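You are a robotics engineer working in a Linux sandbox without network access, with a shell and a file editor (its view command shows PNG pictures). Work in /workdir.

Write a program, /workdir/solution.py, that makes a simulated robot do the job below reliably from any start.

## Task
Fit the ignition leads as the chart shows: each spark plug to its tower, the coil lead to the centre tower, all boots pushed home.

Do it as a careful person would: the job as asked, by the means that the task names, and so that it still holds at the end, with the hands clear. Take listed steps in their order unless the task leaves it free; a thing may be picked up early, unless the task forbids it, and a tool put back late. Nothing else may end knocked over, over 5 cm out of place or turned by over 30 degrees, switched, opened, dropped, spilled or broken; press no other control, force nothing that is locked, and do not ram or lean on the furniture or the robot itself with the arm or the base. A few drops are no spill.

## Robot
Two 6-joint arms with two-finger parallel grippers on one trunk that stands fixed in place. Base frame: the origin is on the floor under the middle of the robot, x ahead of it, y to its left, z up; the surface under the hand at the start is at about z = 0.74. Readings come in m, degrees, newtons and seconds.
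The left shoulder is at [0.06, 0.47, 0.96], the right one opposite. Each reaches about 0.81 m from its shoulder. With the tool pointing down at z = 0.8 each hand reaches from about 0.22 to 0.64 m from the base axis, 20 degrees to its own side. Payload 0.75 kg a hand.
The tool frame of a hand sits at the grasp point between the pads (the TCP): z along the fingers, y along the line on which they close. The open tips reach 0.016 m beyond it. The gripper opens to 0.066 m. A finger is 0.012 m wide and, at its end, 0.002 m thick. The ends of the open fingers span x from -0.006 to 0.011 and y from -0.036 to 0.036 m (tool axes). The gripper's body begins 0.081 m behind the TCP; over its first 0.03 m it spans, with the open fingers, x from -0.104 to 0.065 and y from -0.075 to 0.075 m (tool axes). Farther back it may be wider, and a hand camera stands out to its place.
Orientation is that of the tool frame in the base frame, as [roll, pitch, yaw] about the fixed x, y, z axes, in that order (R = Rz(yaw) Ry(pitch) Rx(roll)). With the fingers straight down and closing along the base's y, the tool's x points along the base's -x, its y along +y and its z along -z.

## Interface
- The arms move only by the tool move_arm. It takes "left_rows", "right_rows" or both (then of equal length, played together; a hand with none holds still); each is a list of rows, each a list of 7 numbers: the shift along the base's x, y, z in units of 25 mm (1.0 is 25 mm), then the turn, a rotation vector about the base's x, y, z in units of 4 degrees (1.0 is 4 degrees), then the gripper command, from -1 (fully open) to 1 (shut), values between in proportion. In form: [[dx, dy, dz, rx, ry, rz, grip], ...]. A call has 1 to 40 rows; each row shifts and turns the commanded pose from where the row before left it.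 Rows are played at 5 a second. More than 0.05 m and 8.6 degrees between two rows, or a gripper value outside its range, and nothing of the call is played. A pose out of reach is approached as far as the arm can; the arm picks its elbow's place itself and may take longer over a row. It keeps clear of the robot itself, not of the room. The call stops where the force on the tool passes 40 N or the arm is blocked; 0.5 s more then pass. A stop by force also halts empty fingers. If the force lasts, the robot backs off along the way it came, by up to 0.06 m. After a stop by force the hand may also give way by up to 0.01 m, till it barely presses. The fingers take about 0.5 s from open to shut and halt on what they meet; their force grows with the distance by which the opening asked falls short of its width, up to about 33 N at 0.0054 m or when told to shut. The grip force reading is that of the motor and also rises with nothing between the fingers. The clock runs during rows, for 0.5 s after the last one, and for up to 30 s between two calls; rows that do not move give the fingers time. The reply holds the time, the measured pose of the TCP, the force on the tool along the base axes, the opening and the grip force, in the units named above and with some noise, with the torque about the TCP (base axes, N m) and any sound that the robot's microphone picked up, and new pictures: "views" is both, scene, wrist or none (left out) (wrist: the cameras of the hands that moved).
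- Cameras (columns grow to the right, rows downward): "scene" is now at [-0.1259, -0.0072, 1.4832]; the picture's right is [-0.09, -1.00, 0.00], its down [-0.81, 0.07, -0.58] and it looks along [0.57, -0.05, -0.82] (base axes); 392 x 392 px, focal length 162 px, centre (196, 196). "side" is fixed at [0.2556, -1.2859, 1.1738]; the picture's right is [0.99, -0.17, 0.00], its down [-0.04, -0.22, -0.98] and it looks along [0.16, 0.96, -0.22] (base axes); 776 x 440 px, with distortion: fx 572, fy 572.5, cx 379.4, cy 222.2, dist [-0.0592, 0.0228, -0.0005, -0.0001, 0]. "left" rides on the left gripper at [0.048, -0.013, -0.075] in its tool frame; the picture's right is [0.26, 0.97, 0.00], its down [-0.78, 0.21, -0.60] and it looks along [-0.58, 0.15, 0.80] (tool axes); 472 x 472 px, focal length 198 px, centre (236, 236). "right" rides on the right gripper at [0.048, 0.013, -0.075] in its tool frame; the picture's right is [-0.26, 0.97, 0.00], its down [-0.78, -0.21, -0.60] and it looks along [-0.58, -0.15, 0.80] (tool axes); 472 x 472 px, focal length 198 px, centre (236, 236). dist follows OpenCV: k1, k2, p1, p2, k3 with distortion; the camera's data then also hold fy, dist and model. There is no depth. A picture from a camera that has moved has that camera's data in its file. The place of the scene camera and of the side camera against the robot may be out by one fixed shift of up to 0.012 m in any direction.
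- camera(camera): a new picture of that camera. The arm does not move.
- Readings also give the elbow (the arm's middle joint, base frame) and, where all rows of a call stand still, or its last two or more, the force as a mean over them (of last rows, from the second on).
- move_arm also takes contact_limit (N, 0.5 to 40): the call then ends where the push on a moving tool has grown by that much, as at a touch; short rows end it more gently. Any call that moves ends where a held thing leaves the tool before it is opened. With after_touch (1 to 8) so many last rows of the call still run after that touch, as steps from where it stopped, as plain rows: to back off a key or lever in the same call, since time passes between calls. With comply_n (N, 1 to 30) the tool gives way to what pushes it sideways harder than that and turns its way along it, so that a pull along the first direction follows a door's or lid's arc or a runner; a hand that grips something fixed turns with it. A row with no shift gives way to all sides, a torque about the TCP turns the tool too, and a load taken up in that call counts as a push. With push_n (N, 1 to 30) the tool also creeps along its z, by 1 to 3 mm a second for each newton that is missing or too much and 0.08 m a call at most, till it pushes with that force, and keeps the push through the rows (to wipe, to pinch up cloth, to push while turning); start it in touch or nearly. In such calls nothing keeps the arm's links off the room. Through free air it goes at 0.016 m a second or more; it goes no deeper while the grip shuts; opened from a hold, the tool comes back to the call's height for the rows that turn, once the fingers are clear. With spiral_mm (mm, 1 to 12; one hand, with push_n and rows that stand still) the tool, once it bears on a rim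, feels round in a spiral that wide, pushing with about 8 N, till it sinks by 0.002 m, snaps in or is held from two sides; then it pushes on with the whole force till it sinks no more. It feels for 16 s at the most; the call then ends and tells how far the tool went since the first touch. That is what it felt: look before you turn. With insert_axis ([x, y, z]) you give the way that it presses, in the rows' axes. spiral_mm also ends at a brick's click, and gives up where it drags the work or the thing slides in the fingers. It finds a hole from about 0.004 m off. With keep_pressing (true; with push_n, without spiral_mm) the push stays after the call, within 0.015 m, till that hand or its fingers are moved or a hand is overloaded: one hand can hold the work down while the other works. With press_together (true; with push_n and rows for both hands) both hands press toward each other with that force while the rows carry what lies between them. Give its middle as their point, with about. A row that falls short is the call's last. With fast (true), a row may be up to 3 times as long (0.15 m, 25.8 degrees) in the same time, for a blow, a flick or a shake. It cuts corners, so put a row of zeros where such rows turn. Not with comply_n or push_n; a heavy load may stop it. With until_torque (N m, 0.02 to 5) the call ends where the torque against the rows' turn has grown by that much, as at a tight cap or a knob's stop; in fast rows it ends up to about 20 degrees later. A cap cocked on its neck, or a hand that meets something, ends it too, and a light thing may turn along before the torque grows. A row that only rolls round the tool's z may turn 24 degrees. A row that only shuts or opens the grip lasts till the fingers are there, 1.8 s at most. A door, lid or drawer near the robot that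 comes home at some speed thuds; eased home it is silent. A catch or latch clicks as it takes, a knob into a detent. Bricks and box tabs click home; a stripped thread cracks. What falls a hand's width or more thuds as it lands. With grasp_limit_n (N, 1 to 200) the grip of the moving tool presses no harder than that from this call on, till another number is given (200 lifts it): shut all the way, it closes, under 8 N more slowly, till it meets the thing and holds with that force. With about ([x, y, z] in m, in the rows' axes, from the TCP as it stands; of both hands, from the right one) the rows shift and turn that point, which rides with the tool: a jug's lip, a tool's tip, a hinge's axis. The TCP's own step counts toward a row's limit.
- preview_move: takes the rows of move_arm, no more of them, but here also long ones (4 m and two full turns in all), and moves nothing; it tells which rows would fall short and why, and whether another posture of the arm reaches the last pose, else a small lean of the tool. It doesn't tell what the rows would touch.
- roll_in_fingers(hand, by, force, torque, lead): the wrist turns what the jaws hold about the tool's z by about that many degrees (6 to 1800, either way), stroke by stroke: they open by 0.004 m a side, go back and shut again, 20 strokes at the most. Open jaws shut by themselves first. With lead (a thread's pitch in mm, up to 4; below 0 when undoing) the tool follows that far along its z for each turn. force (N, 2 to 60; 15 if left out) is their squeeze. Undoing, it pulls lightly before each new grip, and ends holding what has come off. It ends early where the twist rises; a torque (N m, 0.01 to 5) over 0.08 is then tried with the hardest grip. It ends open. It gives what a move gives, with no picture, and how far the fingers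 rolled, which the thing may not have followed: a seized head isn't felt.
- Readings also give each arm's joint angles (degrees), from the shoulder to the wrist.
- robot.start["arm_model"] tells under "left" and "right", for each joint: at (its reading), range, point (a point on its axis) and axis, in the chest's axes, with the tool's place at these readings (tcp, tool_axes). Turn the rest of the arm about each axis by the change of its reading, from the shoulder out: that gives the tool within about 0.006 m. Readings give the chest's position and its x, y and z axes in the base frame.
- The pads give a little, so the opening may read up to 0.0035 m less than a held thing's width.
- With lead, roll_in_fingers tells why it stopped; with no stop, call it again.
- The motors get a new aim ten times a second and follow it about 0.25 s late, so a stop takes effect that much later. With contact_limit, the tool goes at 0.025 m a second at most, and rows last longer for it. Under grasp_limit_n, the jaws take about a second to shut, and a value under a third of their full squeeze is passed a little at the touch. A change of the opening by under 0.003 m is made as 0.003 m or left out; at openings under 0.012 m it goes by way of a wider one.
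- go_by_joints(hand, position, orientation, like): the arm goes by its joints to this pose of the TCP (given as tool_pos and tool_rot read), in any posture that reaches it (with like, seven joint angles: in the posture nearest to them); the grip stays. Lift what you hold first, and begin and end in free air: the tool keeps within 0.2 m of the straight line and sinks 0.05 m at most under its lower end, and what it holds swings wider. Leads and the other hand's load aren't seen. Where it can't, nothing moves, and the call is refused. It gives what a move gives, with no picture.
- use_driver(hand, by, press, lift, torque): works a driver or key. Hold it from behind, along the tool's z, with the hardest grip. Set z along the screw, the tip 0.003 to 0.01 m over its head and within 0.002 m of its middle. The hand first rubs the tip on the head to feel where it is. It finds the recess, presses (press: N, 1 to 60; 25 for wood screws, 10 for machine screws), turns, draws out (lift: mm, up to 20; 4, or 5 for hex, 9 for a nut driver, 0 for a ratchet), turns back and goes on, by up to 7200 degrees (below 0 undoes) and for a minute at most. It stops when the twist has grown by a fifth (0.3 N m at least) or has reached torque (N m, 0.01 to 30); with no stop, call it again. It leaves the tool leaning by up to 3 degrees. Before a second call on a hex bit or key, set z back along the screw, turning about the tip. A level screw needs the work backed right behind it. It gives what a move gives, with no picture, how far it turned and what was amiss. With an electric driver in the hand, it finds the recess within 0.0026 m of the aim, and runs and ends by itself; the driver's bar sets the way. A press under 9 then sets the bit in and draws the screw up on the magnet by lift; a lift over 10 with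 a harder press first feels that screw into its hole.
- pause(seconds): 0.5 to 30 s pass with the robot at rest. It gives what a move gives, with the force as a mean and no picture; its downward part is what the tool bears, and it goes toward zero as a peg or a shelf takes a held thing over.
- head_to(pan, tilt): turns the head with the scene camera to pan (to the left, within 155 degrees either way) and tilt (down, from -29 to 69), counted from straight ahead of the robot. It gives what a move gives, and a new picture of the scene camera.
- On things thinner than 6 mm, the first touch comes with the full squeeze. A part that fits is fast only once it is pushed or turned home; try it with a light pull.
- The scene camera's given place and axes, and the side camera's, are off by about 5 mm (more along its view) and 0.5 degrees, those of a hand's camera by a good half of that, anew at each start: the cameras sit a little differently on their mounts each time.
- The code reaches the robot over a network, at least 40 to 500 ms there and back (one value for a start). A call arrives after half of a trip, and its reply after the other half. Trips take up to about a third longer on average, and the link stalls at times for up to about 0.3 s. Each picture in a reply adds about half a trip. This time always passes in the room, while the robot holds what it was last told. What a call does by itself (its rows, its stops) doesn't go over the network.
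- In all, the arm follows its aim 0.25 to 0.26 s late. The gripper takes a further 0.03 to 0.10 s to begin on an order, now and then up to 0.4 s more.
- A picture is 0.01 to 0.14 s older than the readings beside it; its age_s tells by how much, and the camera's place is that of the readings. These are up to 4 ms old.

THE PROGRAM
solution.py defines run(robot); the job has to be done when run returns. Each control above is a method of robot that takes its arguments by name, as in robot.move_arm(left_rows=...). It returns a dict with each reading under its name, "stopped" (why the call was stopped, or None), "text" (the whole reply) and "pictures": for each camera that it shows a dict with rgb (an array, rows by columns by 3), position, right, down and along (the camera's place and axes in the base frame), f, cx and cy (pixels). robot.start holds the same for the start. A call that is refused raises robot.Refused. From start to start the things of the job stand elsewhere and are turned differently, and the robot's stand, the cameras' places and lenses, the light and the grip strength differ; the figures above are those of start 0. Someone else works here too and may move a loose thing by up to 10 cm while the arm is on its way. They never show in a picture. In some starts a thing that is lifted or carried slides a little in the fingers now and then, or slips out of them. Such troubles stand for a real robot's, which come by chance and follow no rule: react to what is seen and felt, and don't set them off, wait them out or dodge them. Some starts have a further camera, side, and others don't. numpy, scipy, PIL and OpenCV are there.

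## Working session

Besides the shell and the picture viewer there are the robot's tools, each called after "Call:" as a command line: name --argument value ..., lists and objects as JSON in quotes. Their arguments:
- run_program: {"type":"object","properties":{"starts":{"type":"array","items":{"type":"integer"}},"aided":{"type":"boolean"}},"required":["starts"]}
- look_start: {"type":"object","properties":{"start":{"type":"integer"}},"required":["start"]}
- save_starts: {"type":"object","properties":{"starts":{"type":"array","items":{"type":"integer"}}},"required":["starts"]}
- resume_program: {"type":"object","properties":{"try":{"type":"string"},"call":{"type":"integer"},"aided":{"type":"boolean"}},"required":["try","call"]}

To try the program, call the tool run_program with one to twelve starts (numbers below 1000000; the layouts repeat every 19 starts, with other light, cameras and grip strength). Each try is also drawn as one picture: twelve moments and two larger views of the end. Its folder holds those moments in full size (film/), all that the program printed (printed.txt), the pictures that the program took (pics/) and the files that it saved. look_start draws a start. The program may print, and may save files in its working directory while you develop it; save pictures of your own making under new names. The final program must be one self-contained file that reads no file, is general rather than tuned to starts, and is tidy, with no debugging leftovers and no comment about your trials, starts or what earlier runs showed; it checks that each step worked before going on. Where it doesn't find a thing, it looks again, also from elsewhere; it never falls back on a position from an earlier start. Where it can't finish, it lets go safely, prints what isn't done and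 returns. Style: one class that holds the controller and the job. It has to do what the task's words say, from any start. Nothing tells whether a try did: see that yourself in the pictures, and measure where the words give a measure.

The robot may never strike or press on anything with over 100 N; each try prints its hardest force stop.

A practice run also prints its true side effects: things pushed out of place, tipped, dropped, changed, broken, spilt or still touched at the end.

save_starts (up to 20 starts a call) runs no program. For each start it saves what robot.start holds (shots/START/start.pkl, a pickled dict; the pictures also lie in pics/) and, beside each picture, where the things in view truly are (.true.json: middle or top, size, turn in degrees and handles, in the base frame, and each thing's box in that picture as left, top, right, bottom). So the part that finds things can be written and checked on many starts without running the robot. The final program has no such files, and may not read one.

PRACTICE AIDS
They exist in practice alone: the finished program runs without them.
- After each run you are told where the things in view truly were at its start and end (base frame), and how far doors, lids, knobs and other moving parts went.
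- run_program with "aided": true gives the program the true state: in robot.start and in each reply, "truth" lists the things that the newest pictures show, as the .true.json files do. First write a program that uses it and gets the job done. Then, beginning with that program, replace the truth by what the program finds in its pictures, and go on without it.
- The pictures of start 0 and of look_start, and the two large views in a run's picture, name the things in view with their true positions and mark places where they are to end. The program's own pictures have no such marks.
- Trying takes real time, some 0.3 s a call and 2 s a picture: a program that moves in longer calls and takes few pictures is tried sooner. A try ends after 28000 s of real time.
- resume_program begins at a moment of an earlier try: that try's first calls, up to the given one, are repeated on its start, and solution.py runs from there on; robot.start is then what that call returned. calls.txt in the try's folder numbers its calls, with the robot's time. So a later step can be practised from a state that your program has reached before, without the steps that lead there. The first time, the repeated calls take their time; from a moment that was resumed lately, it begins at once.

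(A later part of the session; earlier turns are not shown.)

View /workdir/v/side0.png

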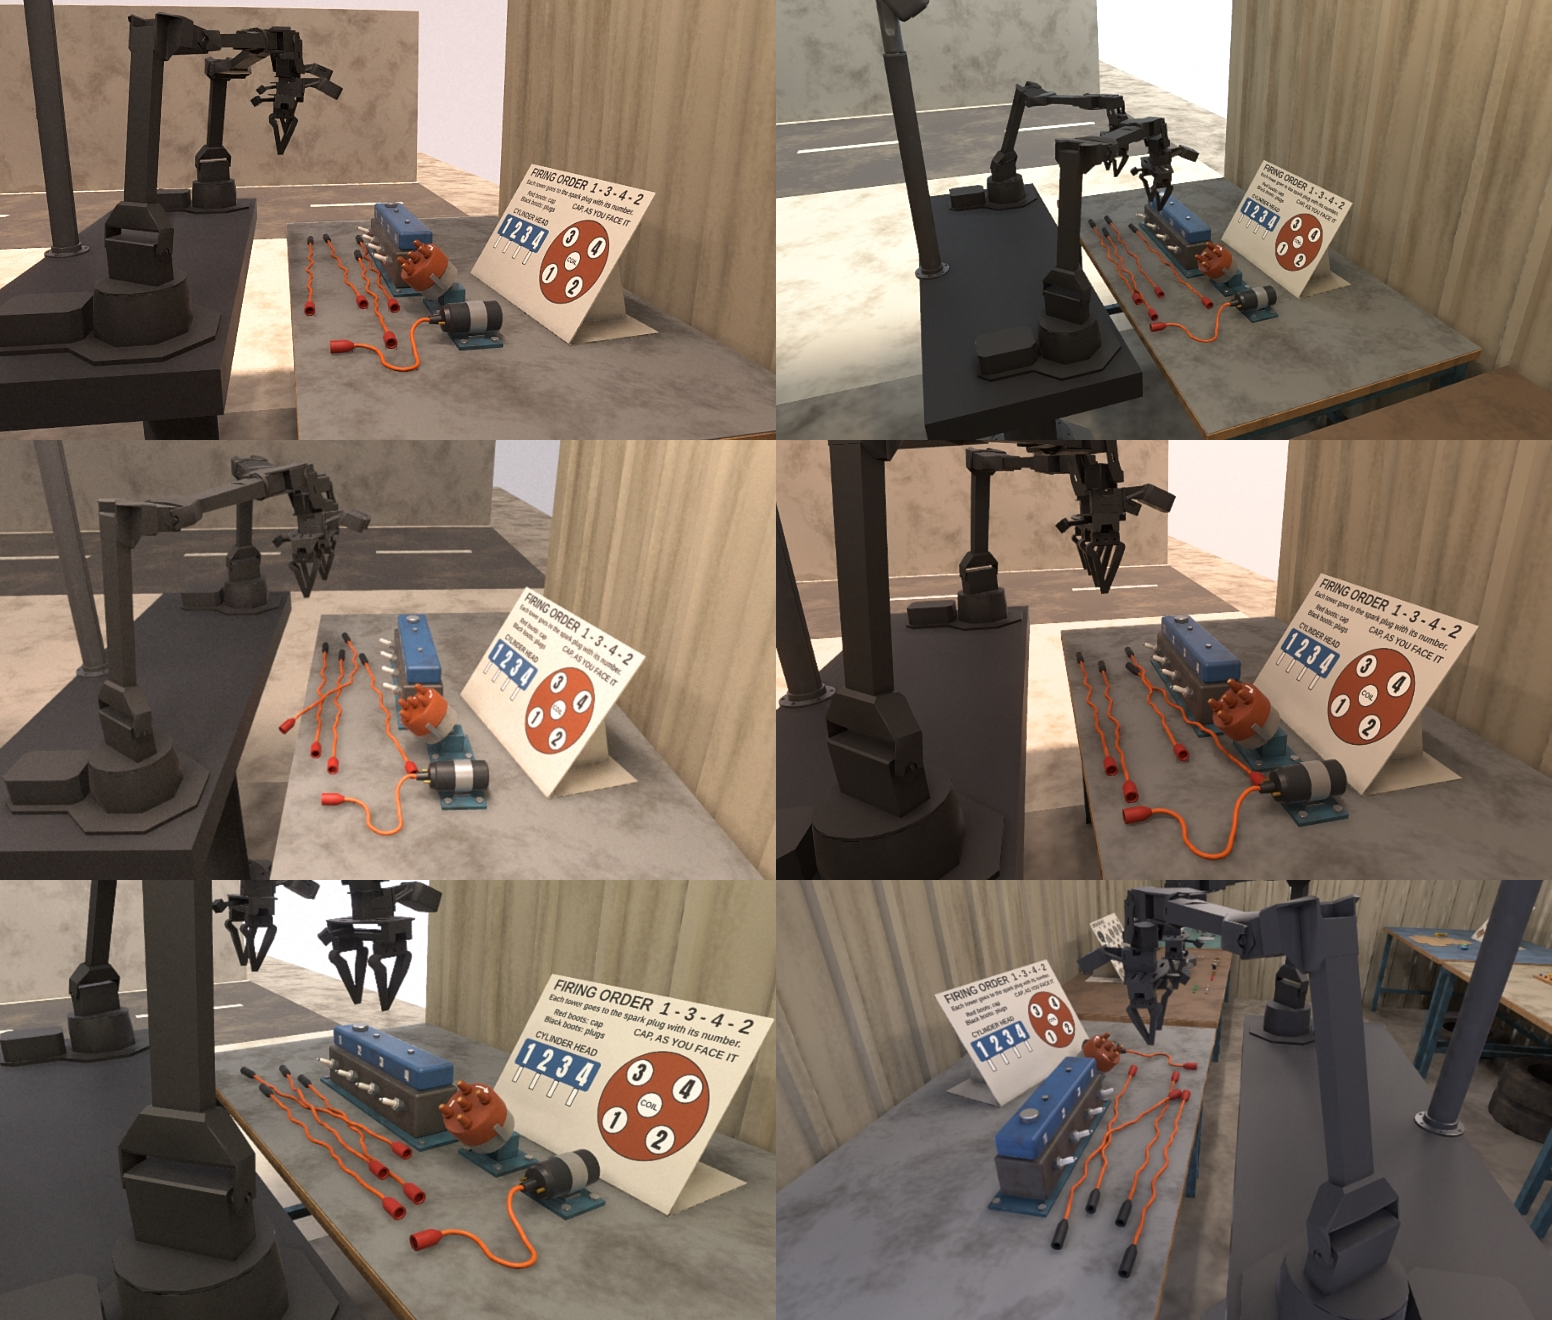

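View /workdir/v/side6.png

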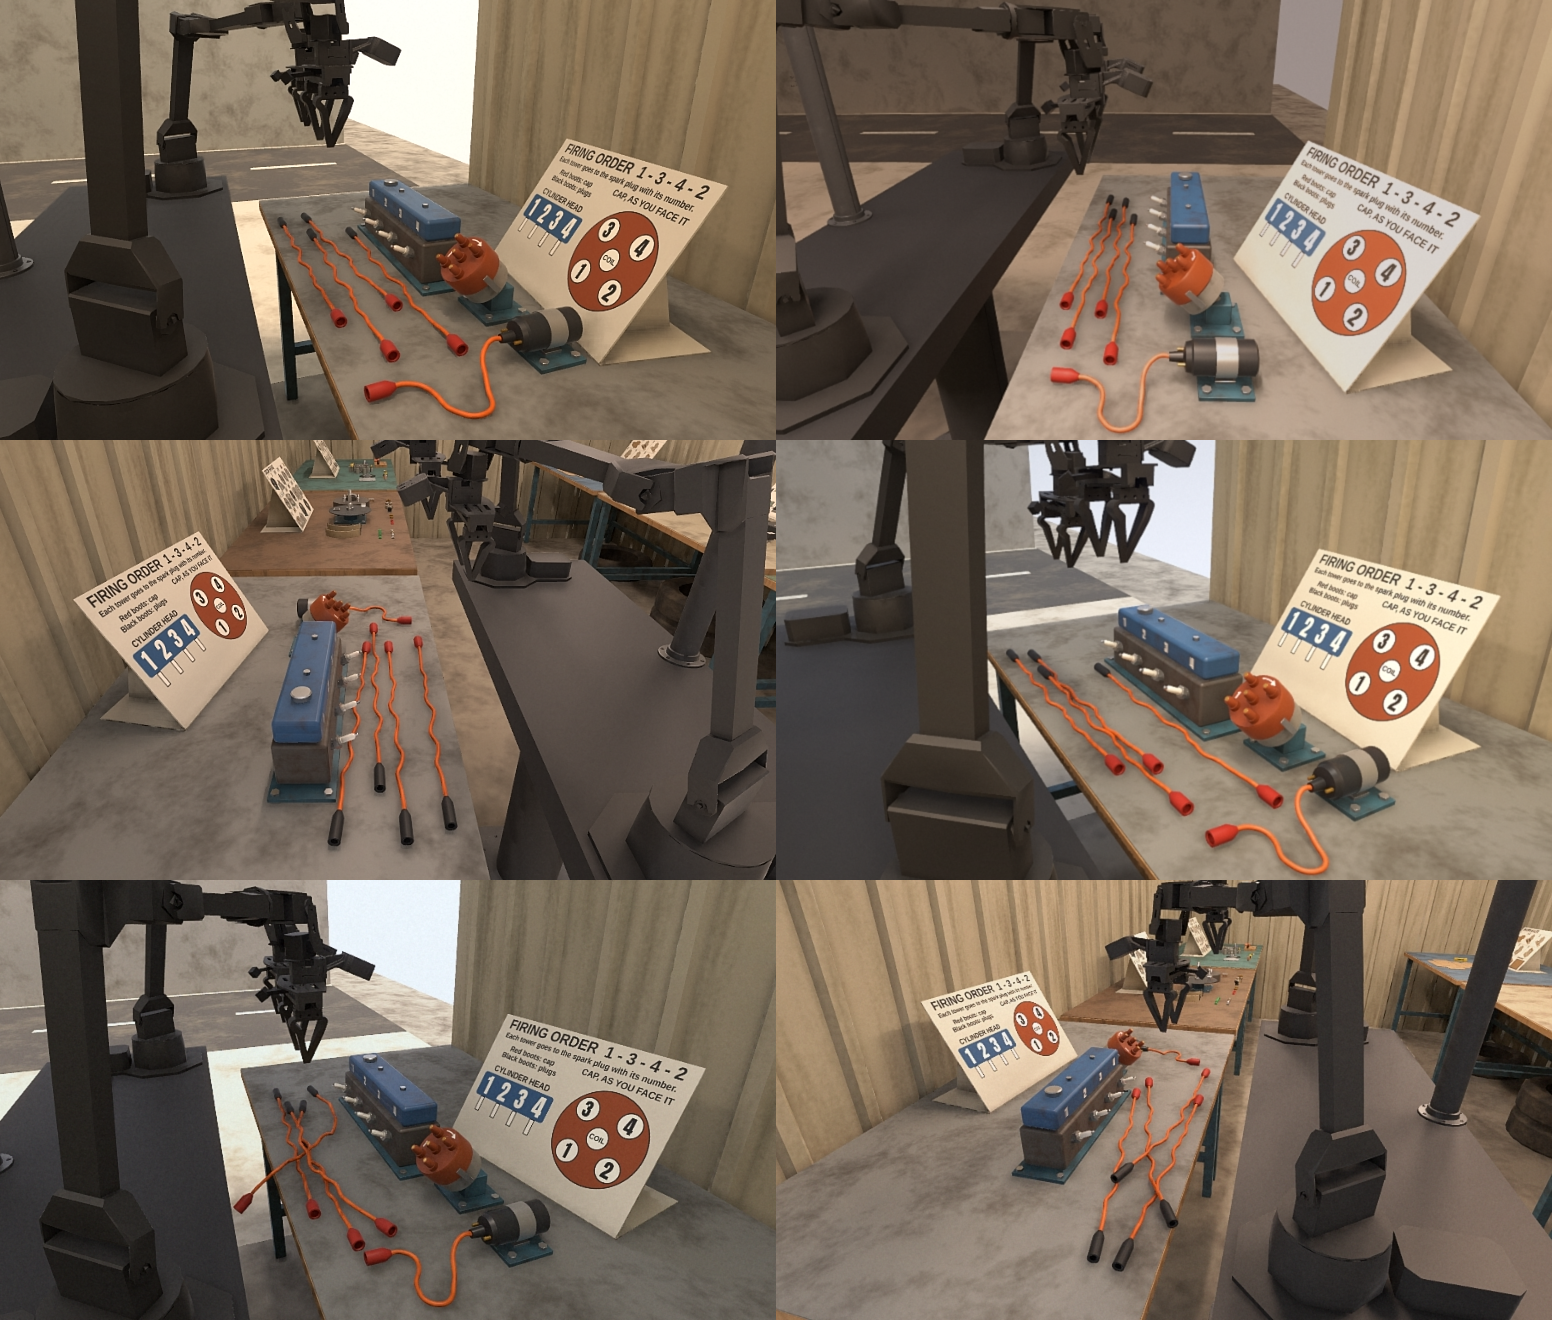

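View /workdir/v/side12.png

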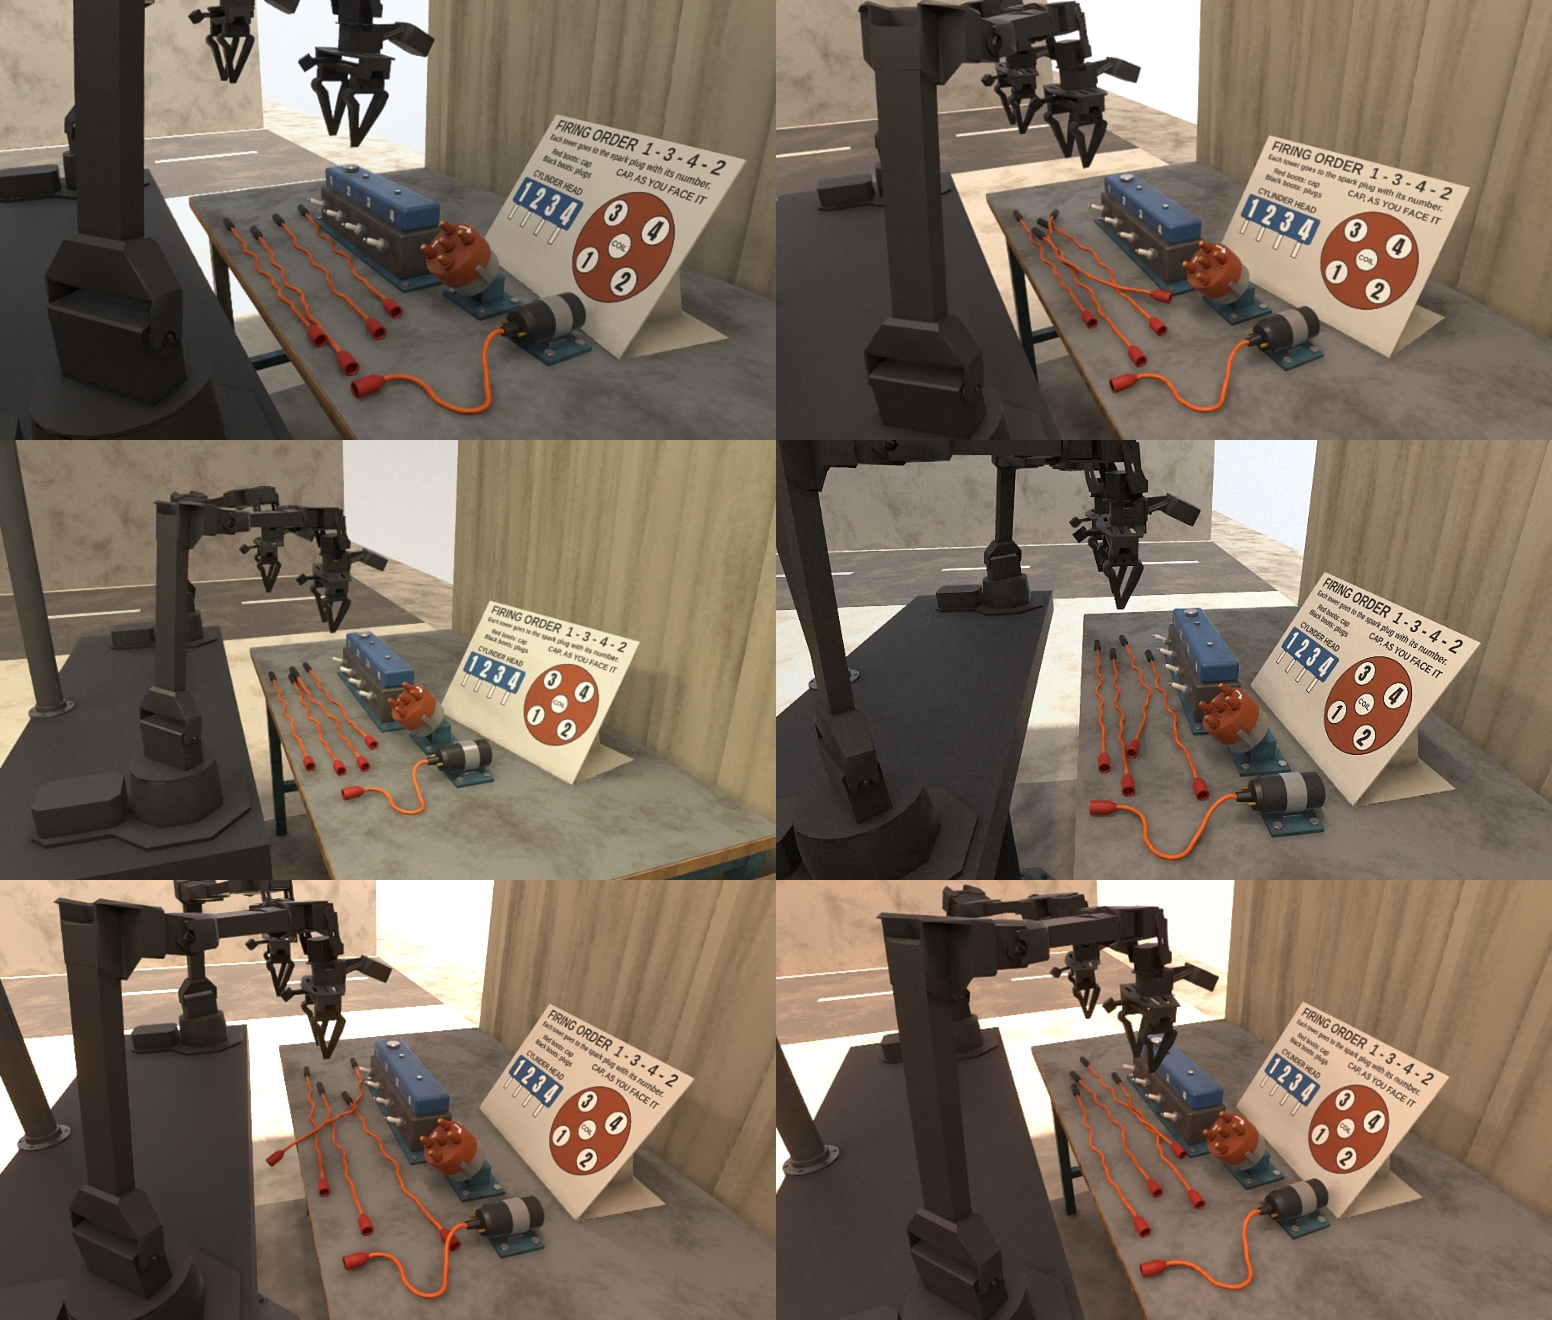

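```bash
cd /workdir; python3 -c "
import json,glob
for i in range(19):
    seen=[]
    for c in ['side','scene','left','right']:
        for t in json.load(open(f'shots/{i}/pics/000_{c}.true.json'))['things']:
            k=(t['name'],tuple(t['centre']),t.get('yaw'),t.get('tilt'))
            if k not in seen: seen.append(k)
    print(i, ' | '.join(f'{k[0][0]} {k[1][0]:.3f},{k[1][1]:.3f},{k[1][2]:.3f} {k[2]:.0f} {k[3]}' for k in seen if 'boot' in k[0]), set(k[0] for k in seen if 'boot' not in k[0] and 'lead' not in k[0]))
"
```

```text
0 p 0.337,0.343,0.749 -3 90 | t 0.308,-0.189,0.750 177 90 | p 0.454,0.170,0.749 -2 90 | t 0.438,-0.362,0.750 178 90 | p 0.480,0.332,0.749 0 90 | t 0.476,-0.201,0.750 180 90 | p 0.387,0.362,0.749 3 90 | t 0.416,-0.169,0.750 -177 90 | t 0.352,-0.380,0.750 88 90 set()
1 p 0.333,0.334,0.749 -3 90 | t 0.308,-0.197,0.750 177 90 | p 0.357,0.244,0.749 -4 90 | t 0.321,-0.286,0.750 176 90 | p 0.397,0.344,0.749 -2 90 | t 0.378,-0.187,0.750 178 90 | p 0.457,0.244,0.749 2 90 | t 0.479,-0.288,0.750 -178 90 | t 0.314,-0.348,0.750 88 90 set()
2 p 0.305,0.313,0.749 1 90 | t 0.317,-0.219,0.750 -179 90 | p 0.354,0.257,0.749 0 90 | t 0.354,-0.275,0.750 180 90 | p 0.364,0.391,0.749 14 90 | t 0.244,-0.091,0.732 102 74 | p 0.416,0.229,0.749 11 90 | t 0.505,-0.295,0.750 -167 90 | t 0.359,-0.386,0.750 88 90 set()
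3 p 0.308,0.330,0.749 0 90 | t 0.313,-0.202,0.750 -180 90 | p 0.357,0.251,0.749 -3 90 | t 0.333,-0.281,0.750 177 90 | p 0.445,0.343,0.749 -180 90 | t 0.439,-0.188,0.751 18 98 | p 0.432,0.218,0.750 -162 93 | t 0.537,-0.304,0.750 -172 91 | t 0.333,-0.341,0.750 94 90 set()
4 p 0.357,0.395,0.749 9 90 | t 0.456,-0.127,0.751 -178 88 | p 0.354,0.257,0.749 0 90 | t 0.354,-0.275,0.750 180 90 | p 0.435,0.362,0.749 172 90 | t 0.390,-0.167,0.750 180 91 | p 0.450,0.273,0.749 -3 90 | t 0.400,-0.255,0.750 178 90 | t 0.354,-0.363,0.750 89 90 set()
5 p 0.326,0.355,0.749 -2 90 | t 0.310,-0.177,0.750 178 90 | p 0.358,0.253,0.749 -1 90 | t 0.351,-0.279,0.750 179 90 | p 0.448,0.322,0.749 7 90 | t 0.339,-0.179,0.751 153 90 | p 0.420,0.234,0.750 -162 95 | t 0.473,-0.295,0.751 17 97 | t 0.320,-0.364,0.750 96 90 set()
6 p 0.304,0.359,0.749 1 90 | t 0.317,-0.173,0.750 -179 90 | p 0.360,0.240,0.749 0 90 | t 0.364,-0.292,0.750 -180 90 | p 0.457,0.221,0.749 1 90 | t 0.466,-0.311,0.750 -179 90 | p 0.374,0.379,0.749 5 90 | t 0.424,-0.151,0.750 -175 90 | t 0.321,-0.379,0.750 96 90 set()
7 p 0.331,0.360,0.749 -2 90 | t 0.316,-0.172,0.750 178 90 | p 0.352,0.248,0.749 -1 90 | t 0.341,-0.284,0.750 179 90 | p 0.379,0.335,0.749 1 90 | t 0.384,-0.197,0.750 -179 90 | p 0.412,0.212,0.749 0 90 | t 0.416,-0.320,0.750 -180 90 | t 0.355,-0.376,0.750 85 90 set()
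8 p 0.314,0.313,0.749 0 90 | t 0.317,-0.219,0.750 -180 90 | p 0.485,0.339,0.749 -4 90 | t 0.447,-0.192,0.750 176 90 | p 0.381,0.339,0.749 1 90 | t 0.392,-0.193,0.750 -179 90 | p 0.419,0.236,0.749 1 90 | t 0.429,-0.296,0.750 -179 90 | t 0.344,-0.349,0.750 89 90 set()
9 p 0.308,0.393,0.749 1 90 | t 0.322,-0.139,0.750 -179 90 | p 0.343,0.260,0.749 2 90 | t 0.361,-0.272,0.750 -178 90 | p 0.353,0.368,0.749 2 90 | t 0.374,-0.164,0.750 -178 90 | p 0.458,0.215,0.749 2 90 | t 0.479,-0.317,0.750 -178 90 | t 0.375,-0.357,0.750 90 90 set()
10 p 0.340,0.358,0.749 -3 90 | t 0.311,-0.173,0.750 177 90 | p 0.354,0.257,0.749 0 90 | t 0.354,-0.275,0.750 -180 90 | p 0.437,0.344,0.749 7 90 | t 0.203,-0.050,0.705 -55 60 | p 0.387,0.252,0.749 164 90 | t 0.408,-0.264,0.751 -171 94 | t 0.374,-0.327,0.750 88 90 set()
11 p 0.324,0.425,0.749 -2 90 | t 0.305,-0.107,0.750 178 90 | p 0.389,0.236,0.755 -17 90 | t 0.315,-0.289,0.750 176 90 | p 0.371,0.420,0.749 10 90 | t 0.468,-0.103,0.750 -170 90 | p 0.283,0.320,0.750 26 88 | t 0.454,-0.181,0.750 -165 90 | t 0.366,-0.375,0.750 91 90 set()
12 p 0.309,0.326,0.749 0 90 | t 0.306,-0.206,0.750 180 90 | p 0.348,0.243,0.749 -3 90 | t 0.316,-0.288,0.750 177 90 | p 0.492,0.347,0.749 -7 90 | t 0.440,-0.183,0.750 174 90 | p 0.418,0.304,0.749 -3 90 | t 0.389,-0.227,0.750 177 90 | t 0.320,-0.348,0.750 95 90 set()
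13 p 0.316,0.390,0.749 0 90 | t 0.321,-0.142,0.750 -179 90 | p 0.337,0.256,0.749 8 90 | t 0.354,-0.275,0.750 180 90 | p 0.402,0.348,0.753 -178 81 | t 0.471,-0.137,0.751 -142 88 | p 0.368,0.307,0.749 20 90 | t 0.420,-0.218,0.750 -177 90 | t 0.311,-0.326,0.750 92 90 set()
14 p 0.301,0.294,0.749 0 90 | t 0.300,-0.238,0.750 180 90 | p 0.354,0.257,0.749 0 90 | t 0.354,-0.275,0.750 -180 90 | p 0.413,0.343,0.749 3 90 | t 0.447,-0.188,0.750 -176 90 | p 0.360,0.254,0.768 32 98 | t 0.404,-0.274,0.750 -179 90 | t 0.356,-0.377,0.750 95 90 set()
15 p 0.313,0.322,0.749 0 90 | t 0.318,-0.210,0.750 -180 90 | p 0.354,0.257,0.749 0 90 | t 0.354,-0.275,0.750 -180 90 | p 0.388,0.351,0.749 7 90 | t 0.372,-0.174,0.750 163 90 | p 0.449,0.233,0.749 2 90 | t 0.469,-0.299,0.750 -179 90 | t 0.313,-0.327,0.750 85 90 set()
16 p 0.336,0.364,0.749 -3 90 | t 0.304,-0.167,0.750 177 90 | p 0.360,0.247,0.749 0 90 | t 0.358,-0.285,0.750 180 90 | p 0.484,0.393,0.749 -3 90 | t 0.222,-0.016,0.728 72 70 | p 0.420,0.173,0.749 6 90 | t 0.483,-0.356,0.750 -169 90 | t 0.327,-0.361,0.750 97 90 set()
17 p 0.404,0.418,0.749 5 90 | t 0.472,-0.110,0.751 -178 87 | p 0.333,0.244,0.749 -4 90 | t 0.321,-0.288,0.750 -176 90 | p 0.353,0.328,0.749 8 90 | t 0.379,-0.202,0.750 -178 90 | p 0.458,0.271,0.749 -2 90 | t 0.439,-0.261,0.750 179 90 | t 0.308,-0.381,0.750 86 90 {'firing order chart'}
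18 p 0.322,0.322,0.749 0 90 | t 0.322,-0.210,0.750 180 90 | p 0.358,0.236,0.749 0 90 | t 0.362,-0.296,0.750 -180 90 | p 0.403,0.369,0.749 5 90 | t 0.446,-0.162,0.750 -175 90 | p 0.442,0.251,0.749 6 90 | t 0.495,-0.279,0.750 -174 90 | t 0.322,-0.384,0.750 94 90 set()
```

```bash
cd /workdir; python3 -c "
import pickle, numpy as np, cv2, json
def L(i,c): return pickle.load(open(f'shots/{i}/start.pkl','rb'))['pictures'][c]['rgb']
a=cv2.resize(L(4,'side')[130:400,280:640],None,fx=4,fy=4,interpolation=cv2.INTER_CUBIC)
cv2.imwrite('v/a.png',a[...,::-1])
ims=[np.hstack([cv2.resize(L(i,c),(472,472)) for c in ('scene','left','right')]) for i in (1,10,14)]
cv2.imwrite('v/b.png',np.vstack(ims)[...,::-1])
"; grep -l chart shots/*/pics/*.true.json; python3 -c "
import json,glob
for f in glob.glob('/workdir/shots/*/pics/*.true.json'):
    for t in json.load(open(f))['things']:
        if 'chart' in t['name']: print(f,t)
"
```

```text
shots/17/pics/000_left.true.json
shots/17/pics/000_right.true.json
shots/17/pics/000_scene.true.json
shots/17/pics/000_side.true.json
/workdir/shots/17/pics/000_side.true.json {'name': 'firing order chart', 'centre': [0.768, -0.204, 0.873], 'size': [0.42, 0.193, 0.265], 'yaw': -95.0, 'tilt': 0, 'foot_top_z': [0.74, 1.005], 'box': [460, 122, 673, 341]}
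/workdir/shots/17/pics/000_scene.true.json {'name': 'firing order chart', 'centre': [0.768, -0.204, 0.873], 'size': [0.42, 0.193, 0.265], 'yaw': -95.0, 'tilt': 0, 'foot_top_z': [0.74, 1.005], 'box': [184, 119, 256, 173]}
/workdir/shots/17/pics/000_right.true.json {'name': 'firing order chart', 'centre': [0.768, -0.204, 0.873], 'size': [0.42, 0.193, 0.265], 'yaw': -95.0, 'tilt': 0, 'foot_top_z': [0.74, 1.005], 'box': [192, 257, 426, 421]}
/workdir/shots/17/pics/000_left.true.json {'name': 'firing order chart', 'centre': [0.768, -0.204, 0.873], 'size': [0.42, 0.193, 0.265], 'yaw': -95.0, 'tilt': 0, 'foot_top_z': [0.74, 1.005], 'box': [34, 257, 188, 397]}
```

View /workdir/v/a.png

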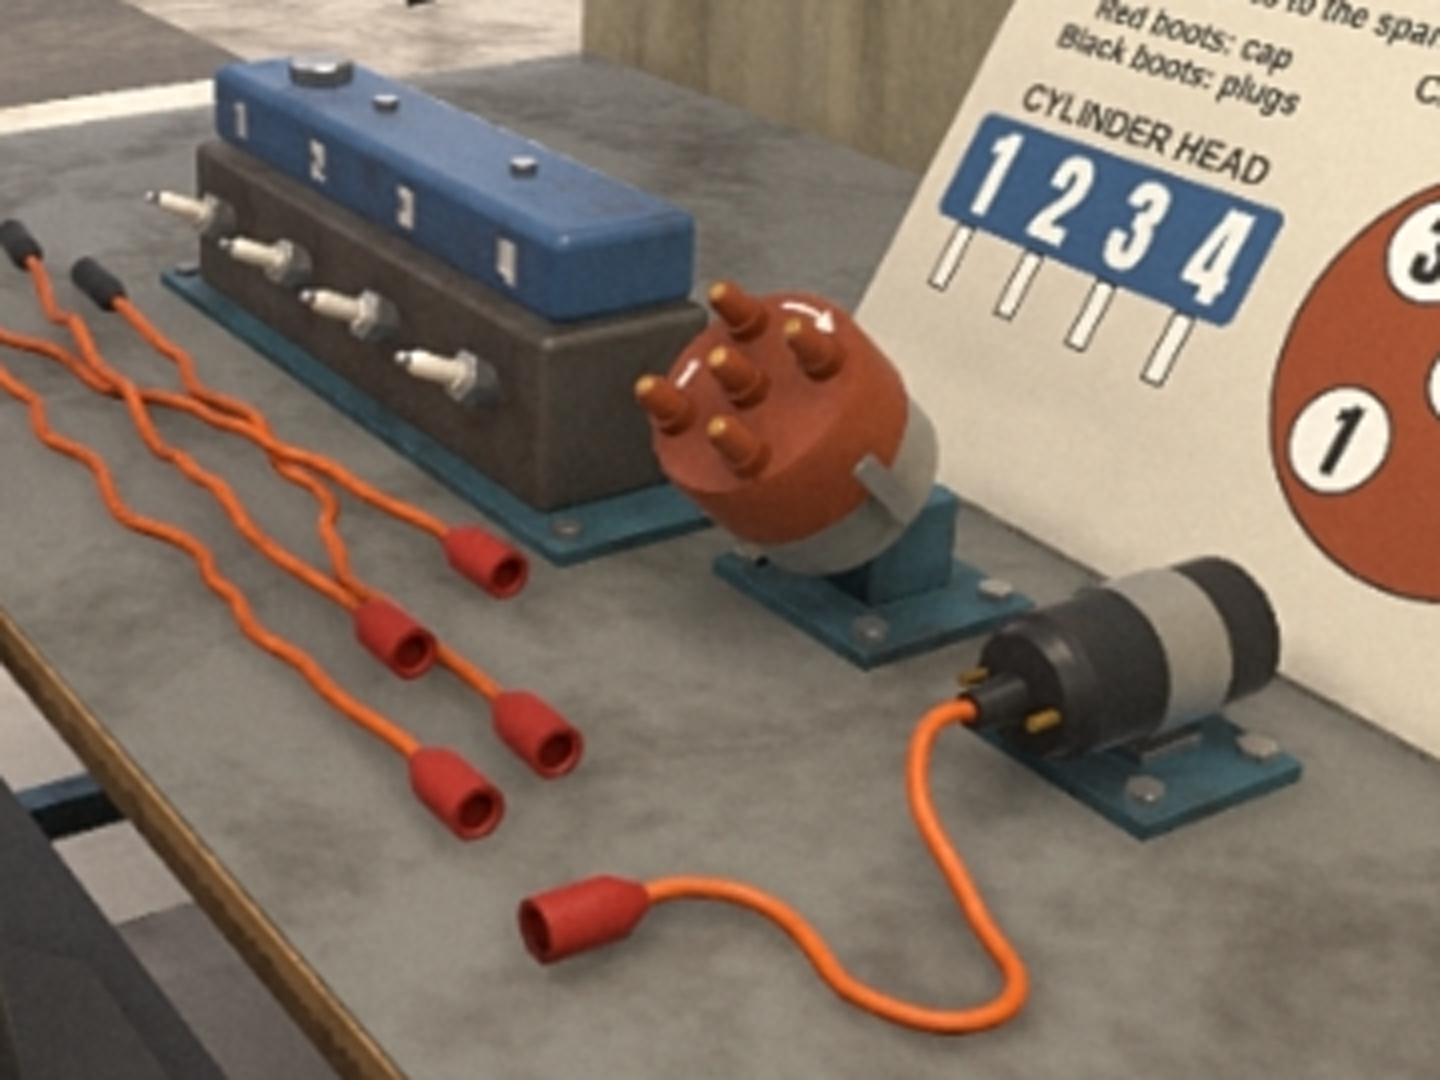

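View /workdir/v/b.png

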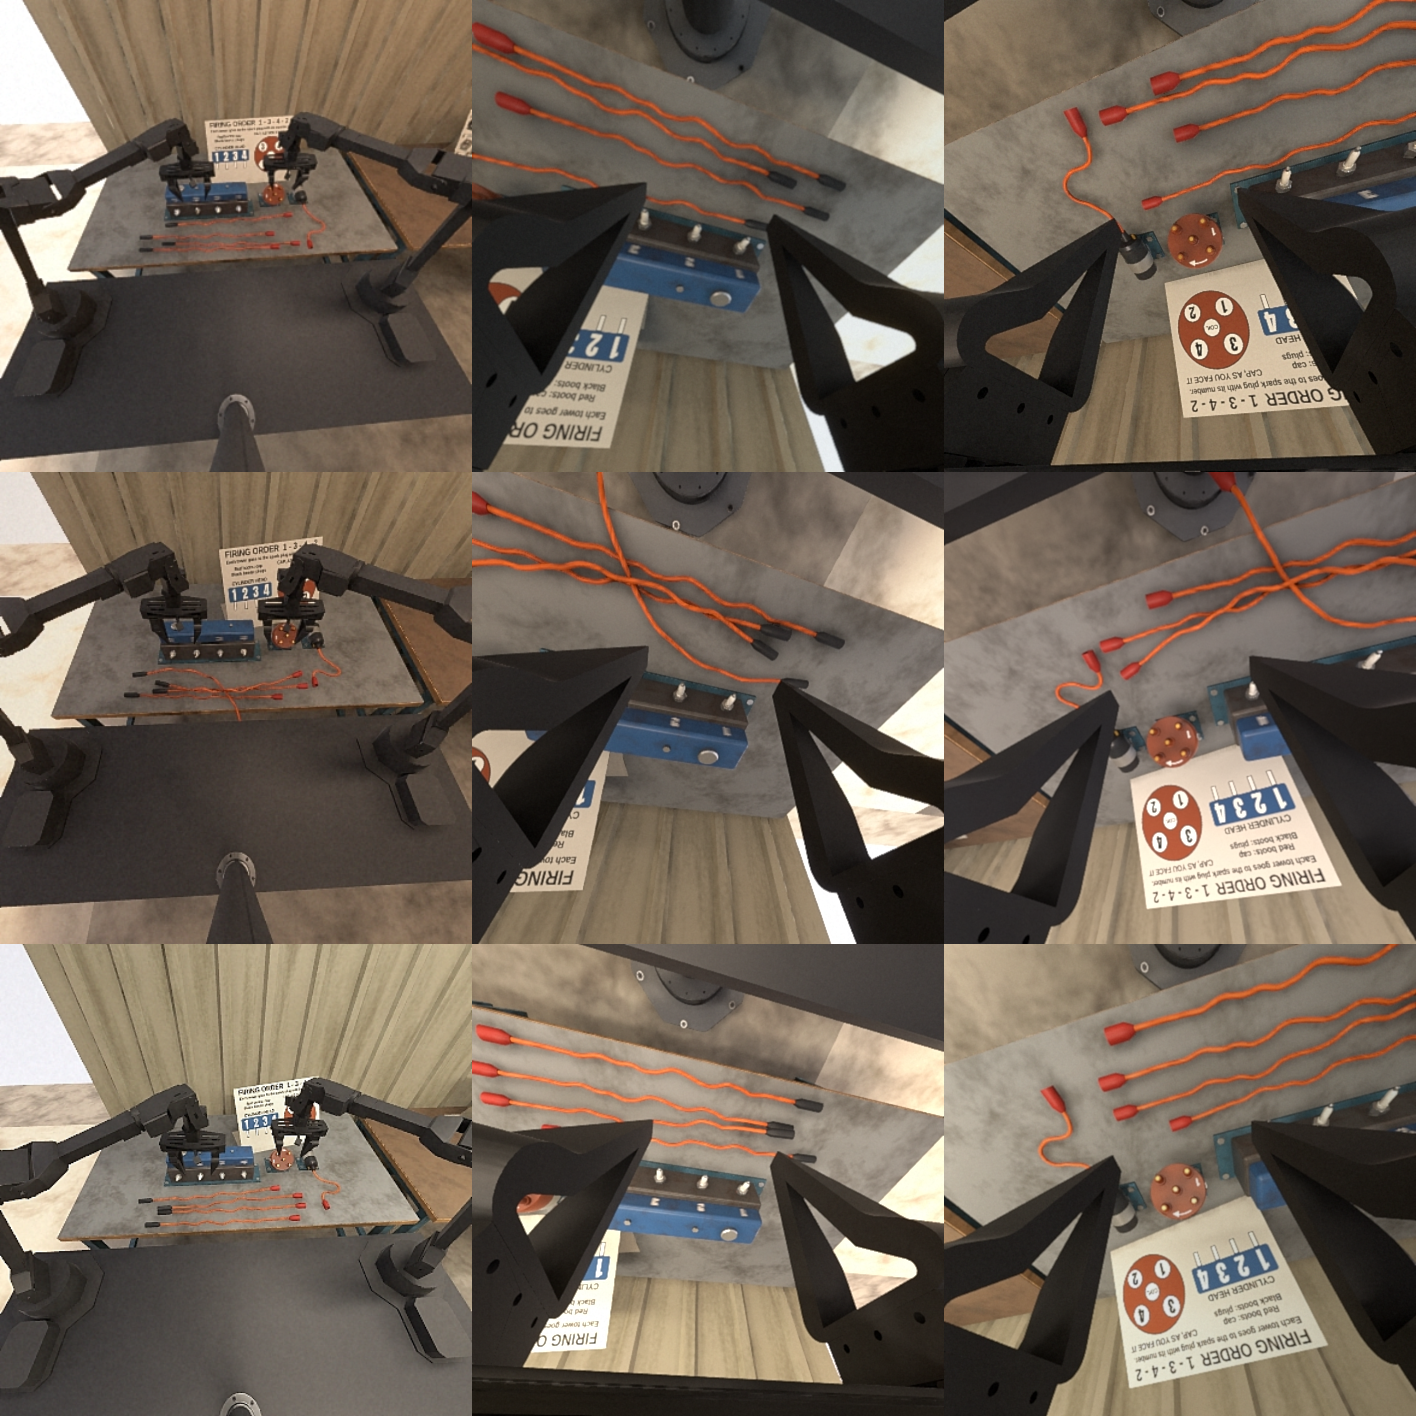

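```bash
cd /workdir; mkdir -p dev; cat > dev/tb.py <<'EOF'
import pickle, json, numpy as np, cv2
from scipy.spatial.transform import Rotation as Rot
def start(i): return pickle.load(open(f'/workdir/shots/{i}/start.pkl','rb'))
def camR(p): 
    R=np.array([p['right'],p['down'],p['along']],float).T
    u,s,vt=np.linalg.svd(R); return u@vt
def ray(p,uv):
    if 'dist' in p:
        K=np.array([[p['f'],0,p['cx']],[0,p['fy'],p['cy']],[0,0,1]])
        x,y=cv2.undistortPoints(np.array([[uv]],float),K,np.array(p['dist'],float))[0,0]
    else: x,y=(uv[0]-p['cx'])/p['f'],(uv[1]-p['cy'])/p['f']
    d=camR(p)@np.array([x,y,1]); return d/np.linalg.norm(d)
def tri(obs):
    A=np.zeros((3,3));b=np.zeros(3)
    for p,uv in obs:
        d=ray(p,uv);M=np.eye(3)-np.outer(d,d);A+=M;b+=M@np.array(p['position'])
    return np.linalg.solve(A,b)
def sheet(ims,cols,name,scale=1.0,labels=None):
    h=max(i.shape[0] for i in ims);w=max(i.shape[1] for i in ims)
    out=[]
    for k,i in enumerate(ims):
        o=np.zeros((h,w,3),np.uint8)
        if i.ndim==2: i=np.dstack([i]*3)
        o[:i.shape[0],:i.shape[1]]=i
        if scale!=1: o=cv2.resize(o,None,fx=scale,fy=scale,interpolation=cv2.INTER_CUBIC if scale>1 else cv2.INTER_AREA)
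        if labels is not None: cv2.putText(o,str(labels[k]),(4,16),0,0.55,(0,255,0),2)
        out.append(o)
    while len(out)%cols: out.append(np.zeros_like(out[0]))
    cv2.imwrite('/workdir/v/'+name+'.png',np.vstack([np.hstack(out[r:r+cols]) for r in range(0,len(out),cols)])[...,::-1])
EOF
cd dev; python3 -c "
from tb import *
s=start(0);P=s['pictures']
print('cap',tri([(P['side'],(415,258)),(P['right'],(222,285))]))
print('plug4',tri([(P['side'],(377,258)),(P['right'],(291,241))]))
print('plug1',tri([(P['side'],(359,221)),(P['left'],(262,230))]))
for sd in ('left','right'):
    m=s['arm_model'][sd]; p=np.array(m['point']); print(np.linalg.norm(p[3]-p[1]),np.linalg.norm(p[5]-p[3]),np.linalg.norm(np.array(m['tcp'])-p[5]))
"
```

```text
cap [ 0.5168773  -0.21886514  0.86568328]
plug4 [ 0.46806291 -0.06430891  0.82366465]
plug1 [0.44539029 0.19391966 0.83934506]
0.30585048634913103 0.29996974847474206 0.1997174754496962
0.3058488025152297 0.2999708985885131 0.19981301258927056
```

```bash
cd /workdir; cat > dev/base.py <<'EOF'
import pickle, time
import numpy as np, cv2
from scipy.spatial.transform import Rotation as Rot
np.set_printoptions(precision=4, suppress=True, linewidth=160)
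def unit(v):
    v=np.asarray(v,float); return v/np.linalg.norm(v)
def rot(axis,deg): return Rot.from_rotvec(unit(axis)*np.radians(deg)).as_matrix()
DOWN=np.diag([-1.,1.,-1.])
def ori(yaw,tilt,roll=0):
    "tool leaning toward heading yaw by tilt from straight down"
    return rot([0,0,1],yaw)@rot([1,0,0],roll)@rot([0,1,0],-tilt)@DOWN
class Base:
    def __init__(s,robot):
        s.r=robot; s.last=robot.start; s.log=[('start',robot.start)]
        s.cmd={h:s.pose(h) for h in('left','right')}; s.grip={'left':-1.,'right':-1.}
    def pose(s,h,r=None):
        r=r or s.last
        return np.array(r[h+'_tool_pos'],float),Rot.from_euler('xyz',r[h+'_tool_rot'],degrees=True).as_matrix()
    def rec(s,tag,r):
        s.last=r; s.log.append((tag,r)); return r
    def rows(s,h,p,R,n,grip):
        p0,R0=s.cmd[h]
        d=(p-p0)/n/0.025; w=Rot.from_matrix(R@R0.T).as_rotvec(degrees=True)/n/4
        return [[*map(float,d),*map(float,w),float(grip)] for _ in range(n)]
    def go(s,tag='go',step=0.03,turn=7,hold=0,views='none',**kw):
        goals={h:kw.pop(h) for h in('left','right') if h in kw}
        n=1
        for h,g in goals.items():
            p0,R0=s.cmd[h]
            n=max(n,int(np.ceil(np.linalg.norm(np.array(g[0])-p0)/step)),int(np.ceil(np.degrees(Rot.from_matrix(g[1]@R0.T).magnitude())/turn)))
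        a={}
        for h,g in goals.items():
            if len(g)>2: s.grip[h]=g[2]
            a[h+'_rows']=s.rows(h,np.array(g[0],float),g[1],n,s.grip[h])+[[0,0,0,0,0,0,float(s.grip[h])]]*hold
            s.cmd[h]=(np.array(g[0],float),g[1])
        r=s.rec(tag,s.r.move_arm(views=views,**a,**kw))
        for h in goals:
            p,R=s.pose(h)
            print(tag,h,'t',r['t'],'err mm',((p-s.cmd[h][0])*1000).round(1),'deg',Rot.from_matrix(R@s.cmd[h][1].T).as_rotvec(degrees=True).round(1),'F',r[h+'_force'],'open',r[h+'_opening'],r['stopped'])
        return r
    def save(s): pickle.dump(s.log,open('log.pkl','wb'))
EOF
cat > dev/e1.py <<'EOF'
def run(robot):
    b=Base(robot)
    try:
        print(robot.preview_move(left_rows=[[4,0,-2,0,0,0,-1],[20,0,-2,0,0,0,-1]]))
        r=b.go(left=([.33,.2,1.0],ori(0,0)),right=([.33,-.25,1.0],ori(0,0)),views='both')
        print(r['text'])
        r=b.go(left=([.33,.2,1.0],ori(0,0)),right=([.33,-.25,1.0],ori(0,0)),views='none')
        r=b.go(left=([.33,.2,1.0],ori(0,0)),right=([.33,-.25,1.0],ori(0,0)),views='none')
        L=[([.36,.12,.92],ori(0,0)),([.38,.12,.88],ori(0,20)),([.38,.17,.85],ori(-30,25)),([.38,.10,.85],ori(-30,25)),([.38,.04,.85],ori(-10,25)),([.38,.12,.85],ori(20,20)),([.42,.12,.92],ori(0,-20)),([.38,.22,.82],ori(-60,25)),([.38,.22,.90],ori(-60,0))]
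        Rr=[([.42,-.22,.96],ori(0,0)),([.45,-.22,.92],ori(0,10)),([.45,-.26,.90],ori(30,15)),([.48,-.29,.90],ori(60,15)),([.44,-.22,.88],ori(0,30)),([.45,-.18,.92],ori(-30,5)),([.49,-.22,.94],ori(0,-10)),([.5,-.31,.88],ori(80,30)),([.38,-.27,.9],ori(40,0))]
        for l,q in zip(L,Rr):
            b.go(left=l,right=q,views='wrist',hold=2)
        b.go(left=([.33,.3,1.0],ori(0,0)),right=([.33,-.35,1.0],ori(0,0)),views='both')
    finally: b.save()
EOF
cat dev/base.py dev/e1.py > solution.py
```

```text
(no output)
```

Call:
run_program --starts '[0]' --aided true

```text
start 0: the program ran to its end; ended at 27 s after 14 calls; force stops 0; side effects: none; picture: runs/002_start0/film.png
truly, at the start (base frame, m): plug lead middle [0.322, 0.073, 0.745]; plug boot middle [0.337, 0.343, 0.749], turned -3.0 degrees; tower boot middle [0.308, -0.189, 0.75], turned 177.0 degrees; plug lead middle [0.446, -0.1, 0.745]; plug boot middle [0.454, 0.17, 0.749], turned -2.0 degrees; tower boot middle [0.438, -0.362, 0.75], turned 178.0 degrees; plug lead middle [0.478, 0.061, 0.745]; plug boot middle [0.48, 0.332, 0.749], turned 0.0 degrees; tower boot middle [0.476, -0.201, 0.75], turned 180.0 degrees; plug lead middle [0.402, 0.092, 0.745]; plug boot middle [0.387, 0.362, 0.749], turned 3.0 degrees; tower boot middle [0.416, -0.169, 0.75], turned -177.0 degrees; coil lead middle [0.444, -0.413, 0.753]; tower boot middle [0.352, -0.38, 0.75], turned 88.0 degrees
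truly, at the end (base frame, m): plug lead middle [0.322, 0.073, 0.745]; plug boot middle [0.337, 0.343, 0.749], turned -3.0 degrees; tower boot middle [0.308, -0.189, 0.75], turned 177.0 degrees; plug lead middle [0.446, -0.1, 0.745]; plug boot middle [0.454, 0.17, 0.749], turned -2.0 degrees; tower boot middle [0.438, -0.362, 0.75], turned 178.0 degrees; plug lead middle [0.478, 0.061, 0.745]; plug boot middle [0.48, 0.332, 0.749], turned 0.0 degrees; tower boot middle [0.476, -0.201, 0.75], turned 180.0 degrees; plug lead middle [0.402, 0.092, 0.745]; plug boot middle [0.387, 0.362, 0.749], turned 3.0 degrees; tower boot middle [0.416, -0.169, 0.75], turned -177.0 degrees; coil lead middle [0.444, -0.413, 0.753]; tower boot middle [0.352, -0.38, 0.75], turned 88.0 degrees
130.0]
right joints allow a turn about the tool's z of: [130.0, -210.0]
chest position: [-0.0001, -0.0002, 0.96]
chest axes: [[1.0, 0.0, 0.0], [0.0, 1.0, 0.0], [0.0, 0.0, 1.0]]
head pan, tilt: [-5.0, 54.7]
go left t 2.7 err mm [-0.9  0.6 -4.7] deg [0.7 0.8 0.2] F [4.5, -4.6, 1.5] open 0.0659 None
go right t 2.7 err mm [-0.5  0.4 -3.6] deg [-0.4  0.9 -0.1] F [4.7, 4.1, 1.3] open 0.0659 None
go left t 3.4 err mm [-0.9  0.7 -4.7] deg [0.7 0.8 0.2] F [4.3, -4.8, 1.4] open 0.0659 None
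go right t 3.4 err mm [-0.6  0.3 -3.7] deg [-0.4  0.9 -0.2] F [4.5, 4.6, 0.8] open 0.0659 None
go left t 5.2 err mm [-1.5  5.4  3.2] deg [0.  0.  0.2] F [-3.3, 5.4, 0.1] open 0.0659 None
go right t 5.2 err mm [-4.2 -2.9  2.8] deg [ 0.2  0.2 -0.1] F [-6.0, -4.4, -1.5] open 0.0659 None
go left t 6.8 err mm [-0.6  2.8 -3.3] deg [ 0.3  0.3 -0.1] F [2.0, -2.7, 0.5] open 0.0659 None
go right t 6.8 err mm [-1.2 -2.1  7.8] deg [0.9 0.1 0.3] F [1.1, 0.2, 2.5] open 0.0659 None
go left t 8.8 err mm [-3.2  4.2 -7. ] deg [ 0.5  1.3 -0.4] F [3.4, -3.1, -1.9] open 0.0659 None
go right t 8.8 err mm [-3.1 -1.1 -8.3] deg [-0.3  1.8  0.1] F [6.2, 3.3, -0.4] open 0.0659 None
go left t 10.8 err mm [-1.8  5.9  3.6] deg [-0.6  0.4 -0.2] F [-2.1, 5.5, 1.0] open 0.0659 None
go right t 10.8 err mm [-6.  -2.2  1.1] deg [0.5 1.2 0.4] F [-6.5, -2.1, 0.4] open 0.0659 None
go left t 13.7 err mm [-2.4  5.9  1.1] deg [-0.4 -0.  -0.4] F [-2.6, 5.3, 1.3] open 0.0659 None
go right t 13.7 err mm [-0.6 -3.3  2.6] deg [0.5 0.  0.4] F [0.7, -1.1, 1.0] open 0.0659 None
go left t 15.9 err mm [ -2.8   3.5 -11.1] deg [ 1.4  0.5 -0.6] F [3.5, -5.3, -3.0] open 0.0659 None
go right t 15.9 err mm [-2.6 -2.4  2.3] deg [-0.1 -0.4  0.6] F [-6.2, -5.3, -0.6] open 0.0659 None
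go left t 18.3 err mm [-1.8  1.9  2.5] deg [-0.4 -0.   0.1] F [-7.8, 6.4, -1.5] open 0.0659 None
go right t 18.3 err mm [-2.5 -1.7  2.2] deg [ 0.4  0.1 -0.2] F [-8.7, -3.6, -3.4] open 0.0659 None
go left t 21.9 err mm [-5.6  2.7 -4.8] deg [ 0.1  2.2 -0.7] F [3.7, -1.6, -2.2] open 0.0659 None
go right t 21.9 err mm [-0.1 -0.5  2.9] deg [0.3 1.2 0.4] F [3.1, 0.0, -0.1] open 0.0659 None
go left t 24.5 err mm [-1.6  4.8  4.4] deg [-0.5  1.1  0.1] F [-4.6, 4.3, -0.5] open 0.0659 None
go right t 24.5 err mm [-0.9 -2.7 -5.8] deg [ 0.1  1.6 -0. ] F [5.4, 2.5, -2.6] open 0.0659 None
go left t 27.0 err mm [ 0.5 -0.9 -0.6] deg [-0.3  0.7 -0.7] F [4.3, -2.5, 0.1] open 0.0659 None
go right t 27.0 err mm [ 1.6  2.5 -0.3] deg [0.3 0.8 0.5] F [4.4, 3.8, -0.4] open 0.0659 None
```

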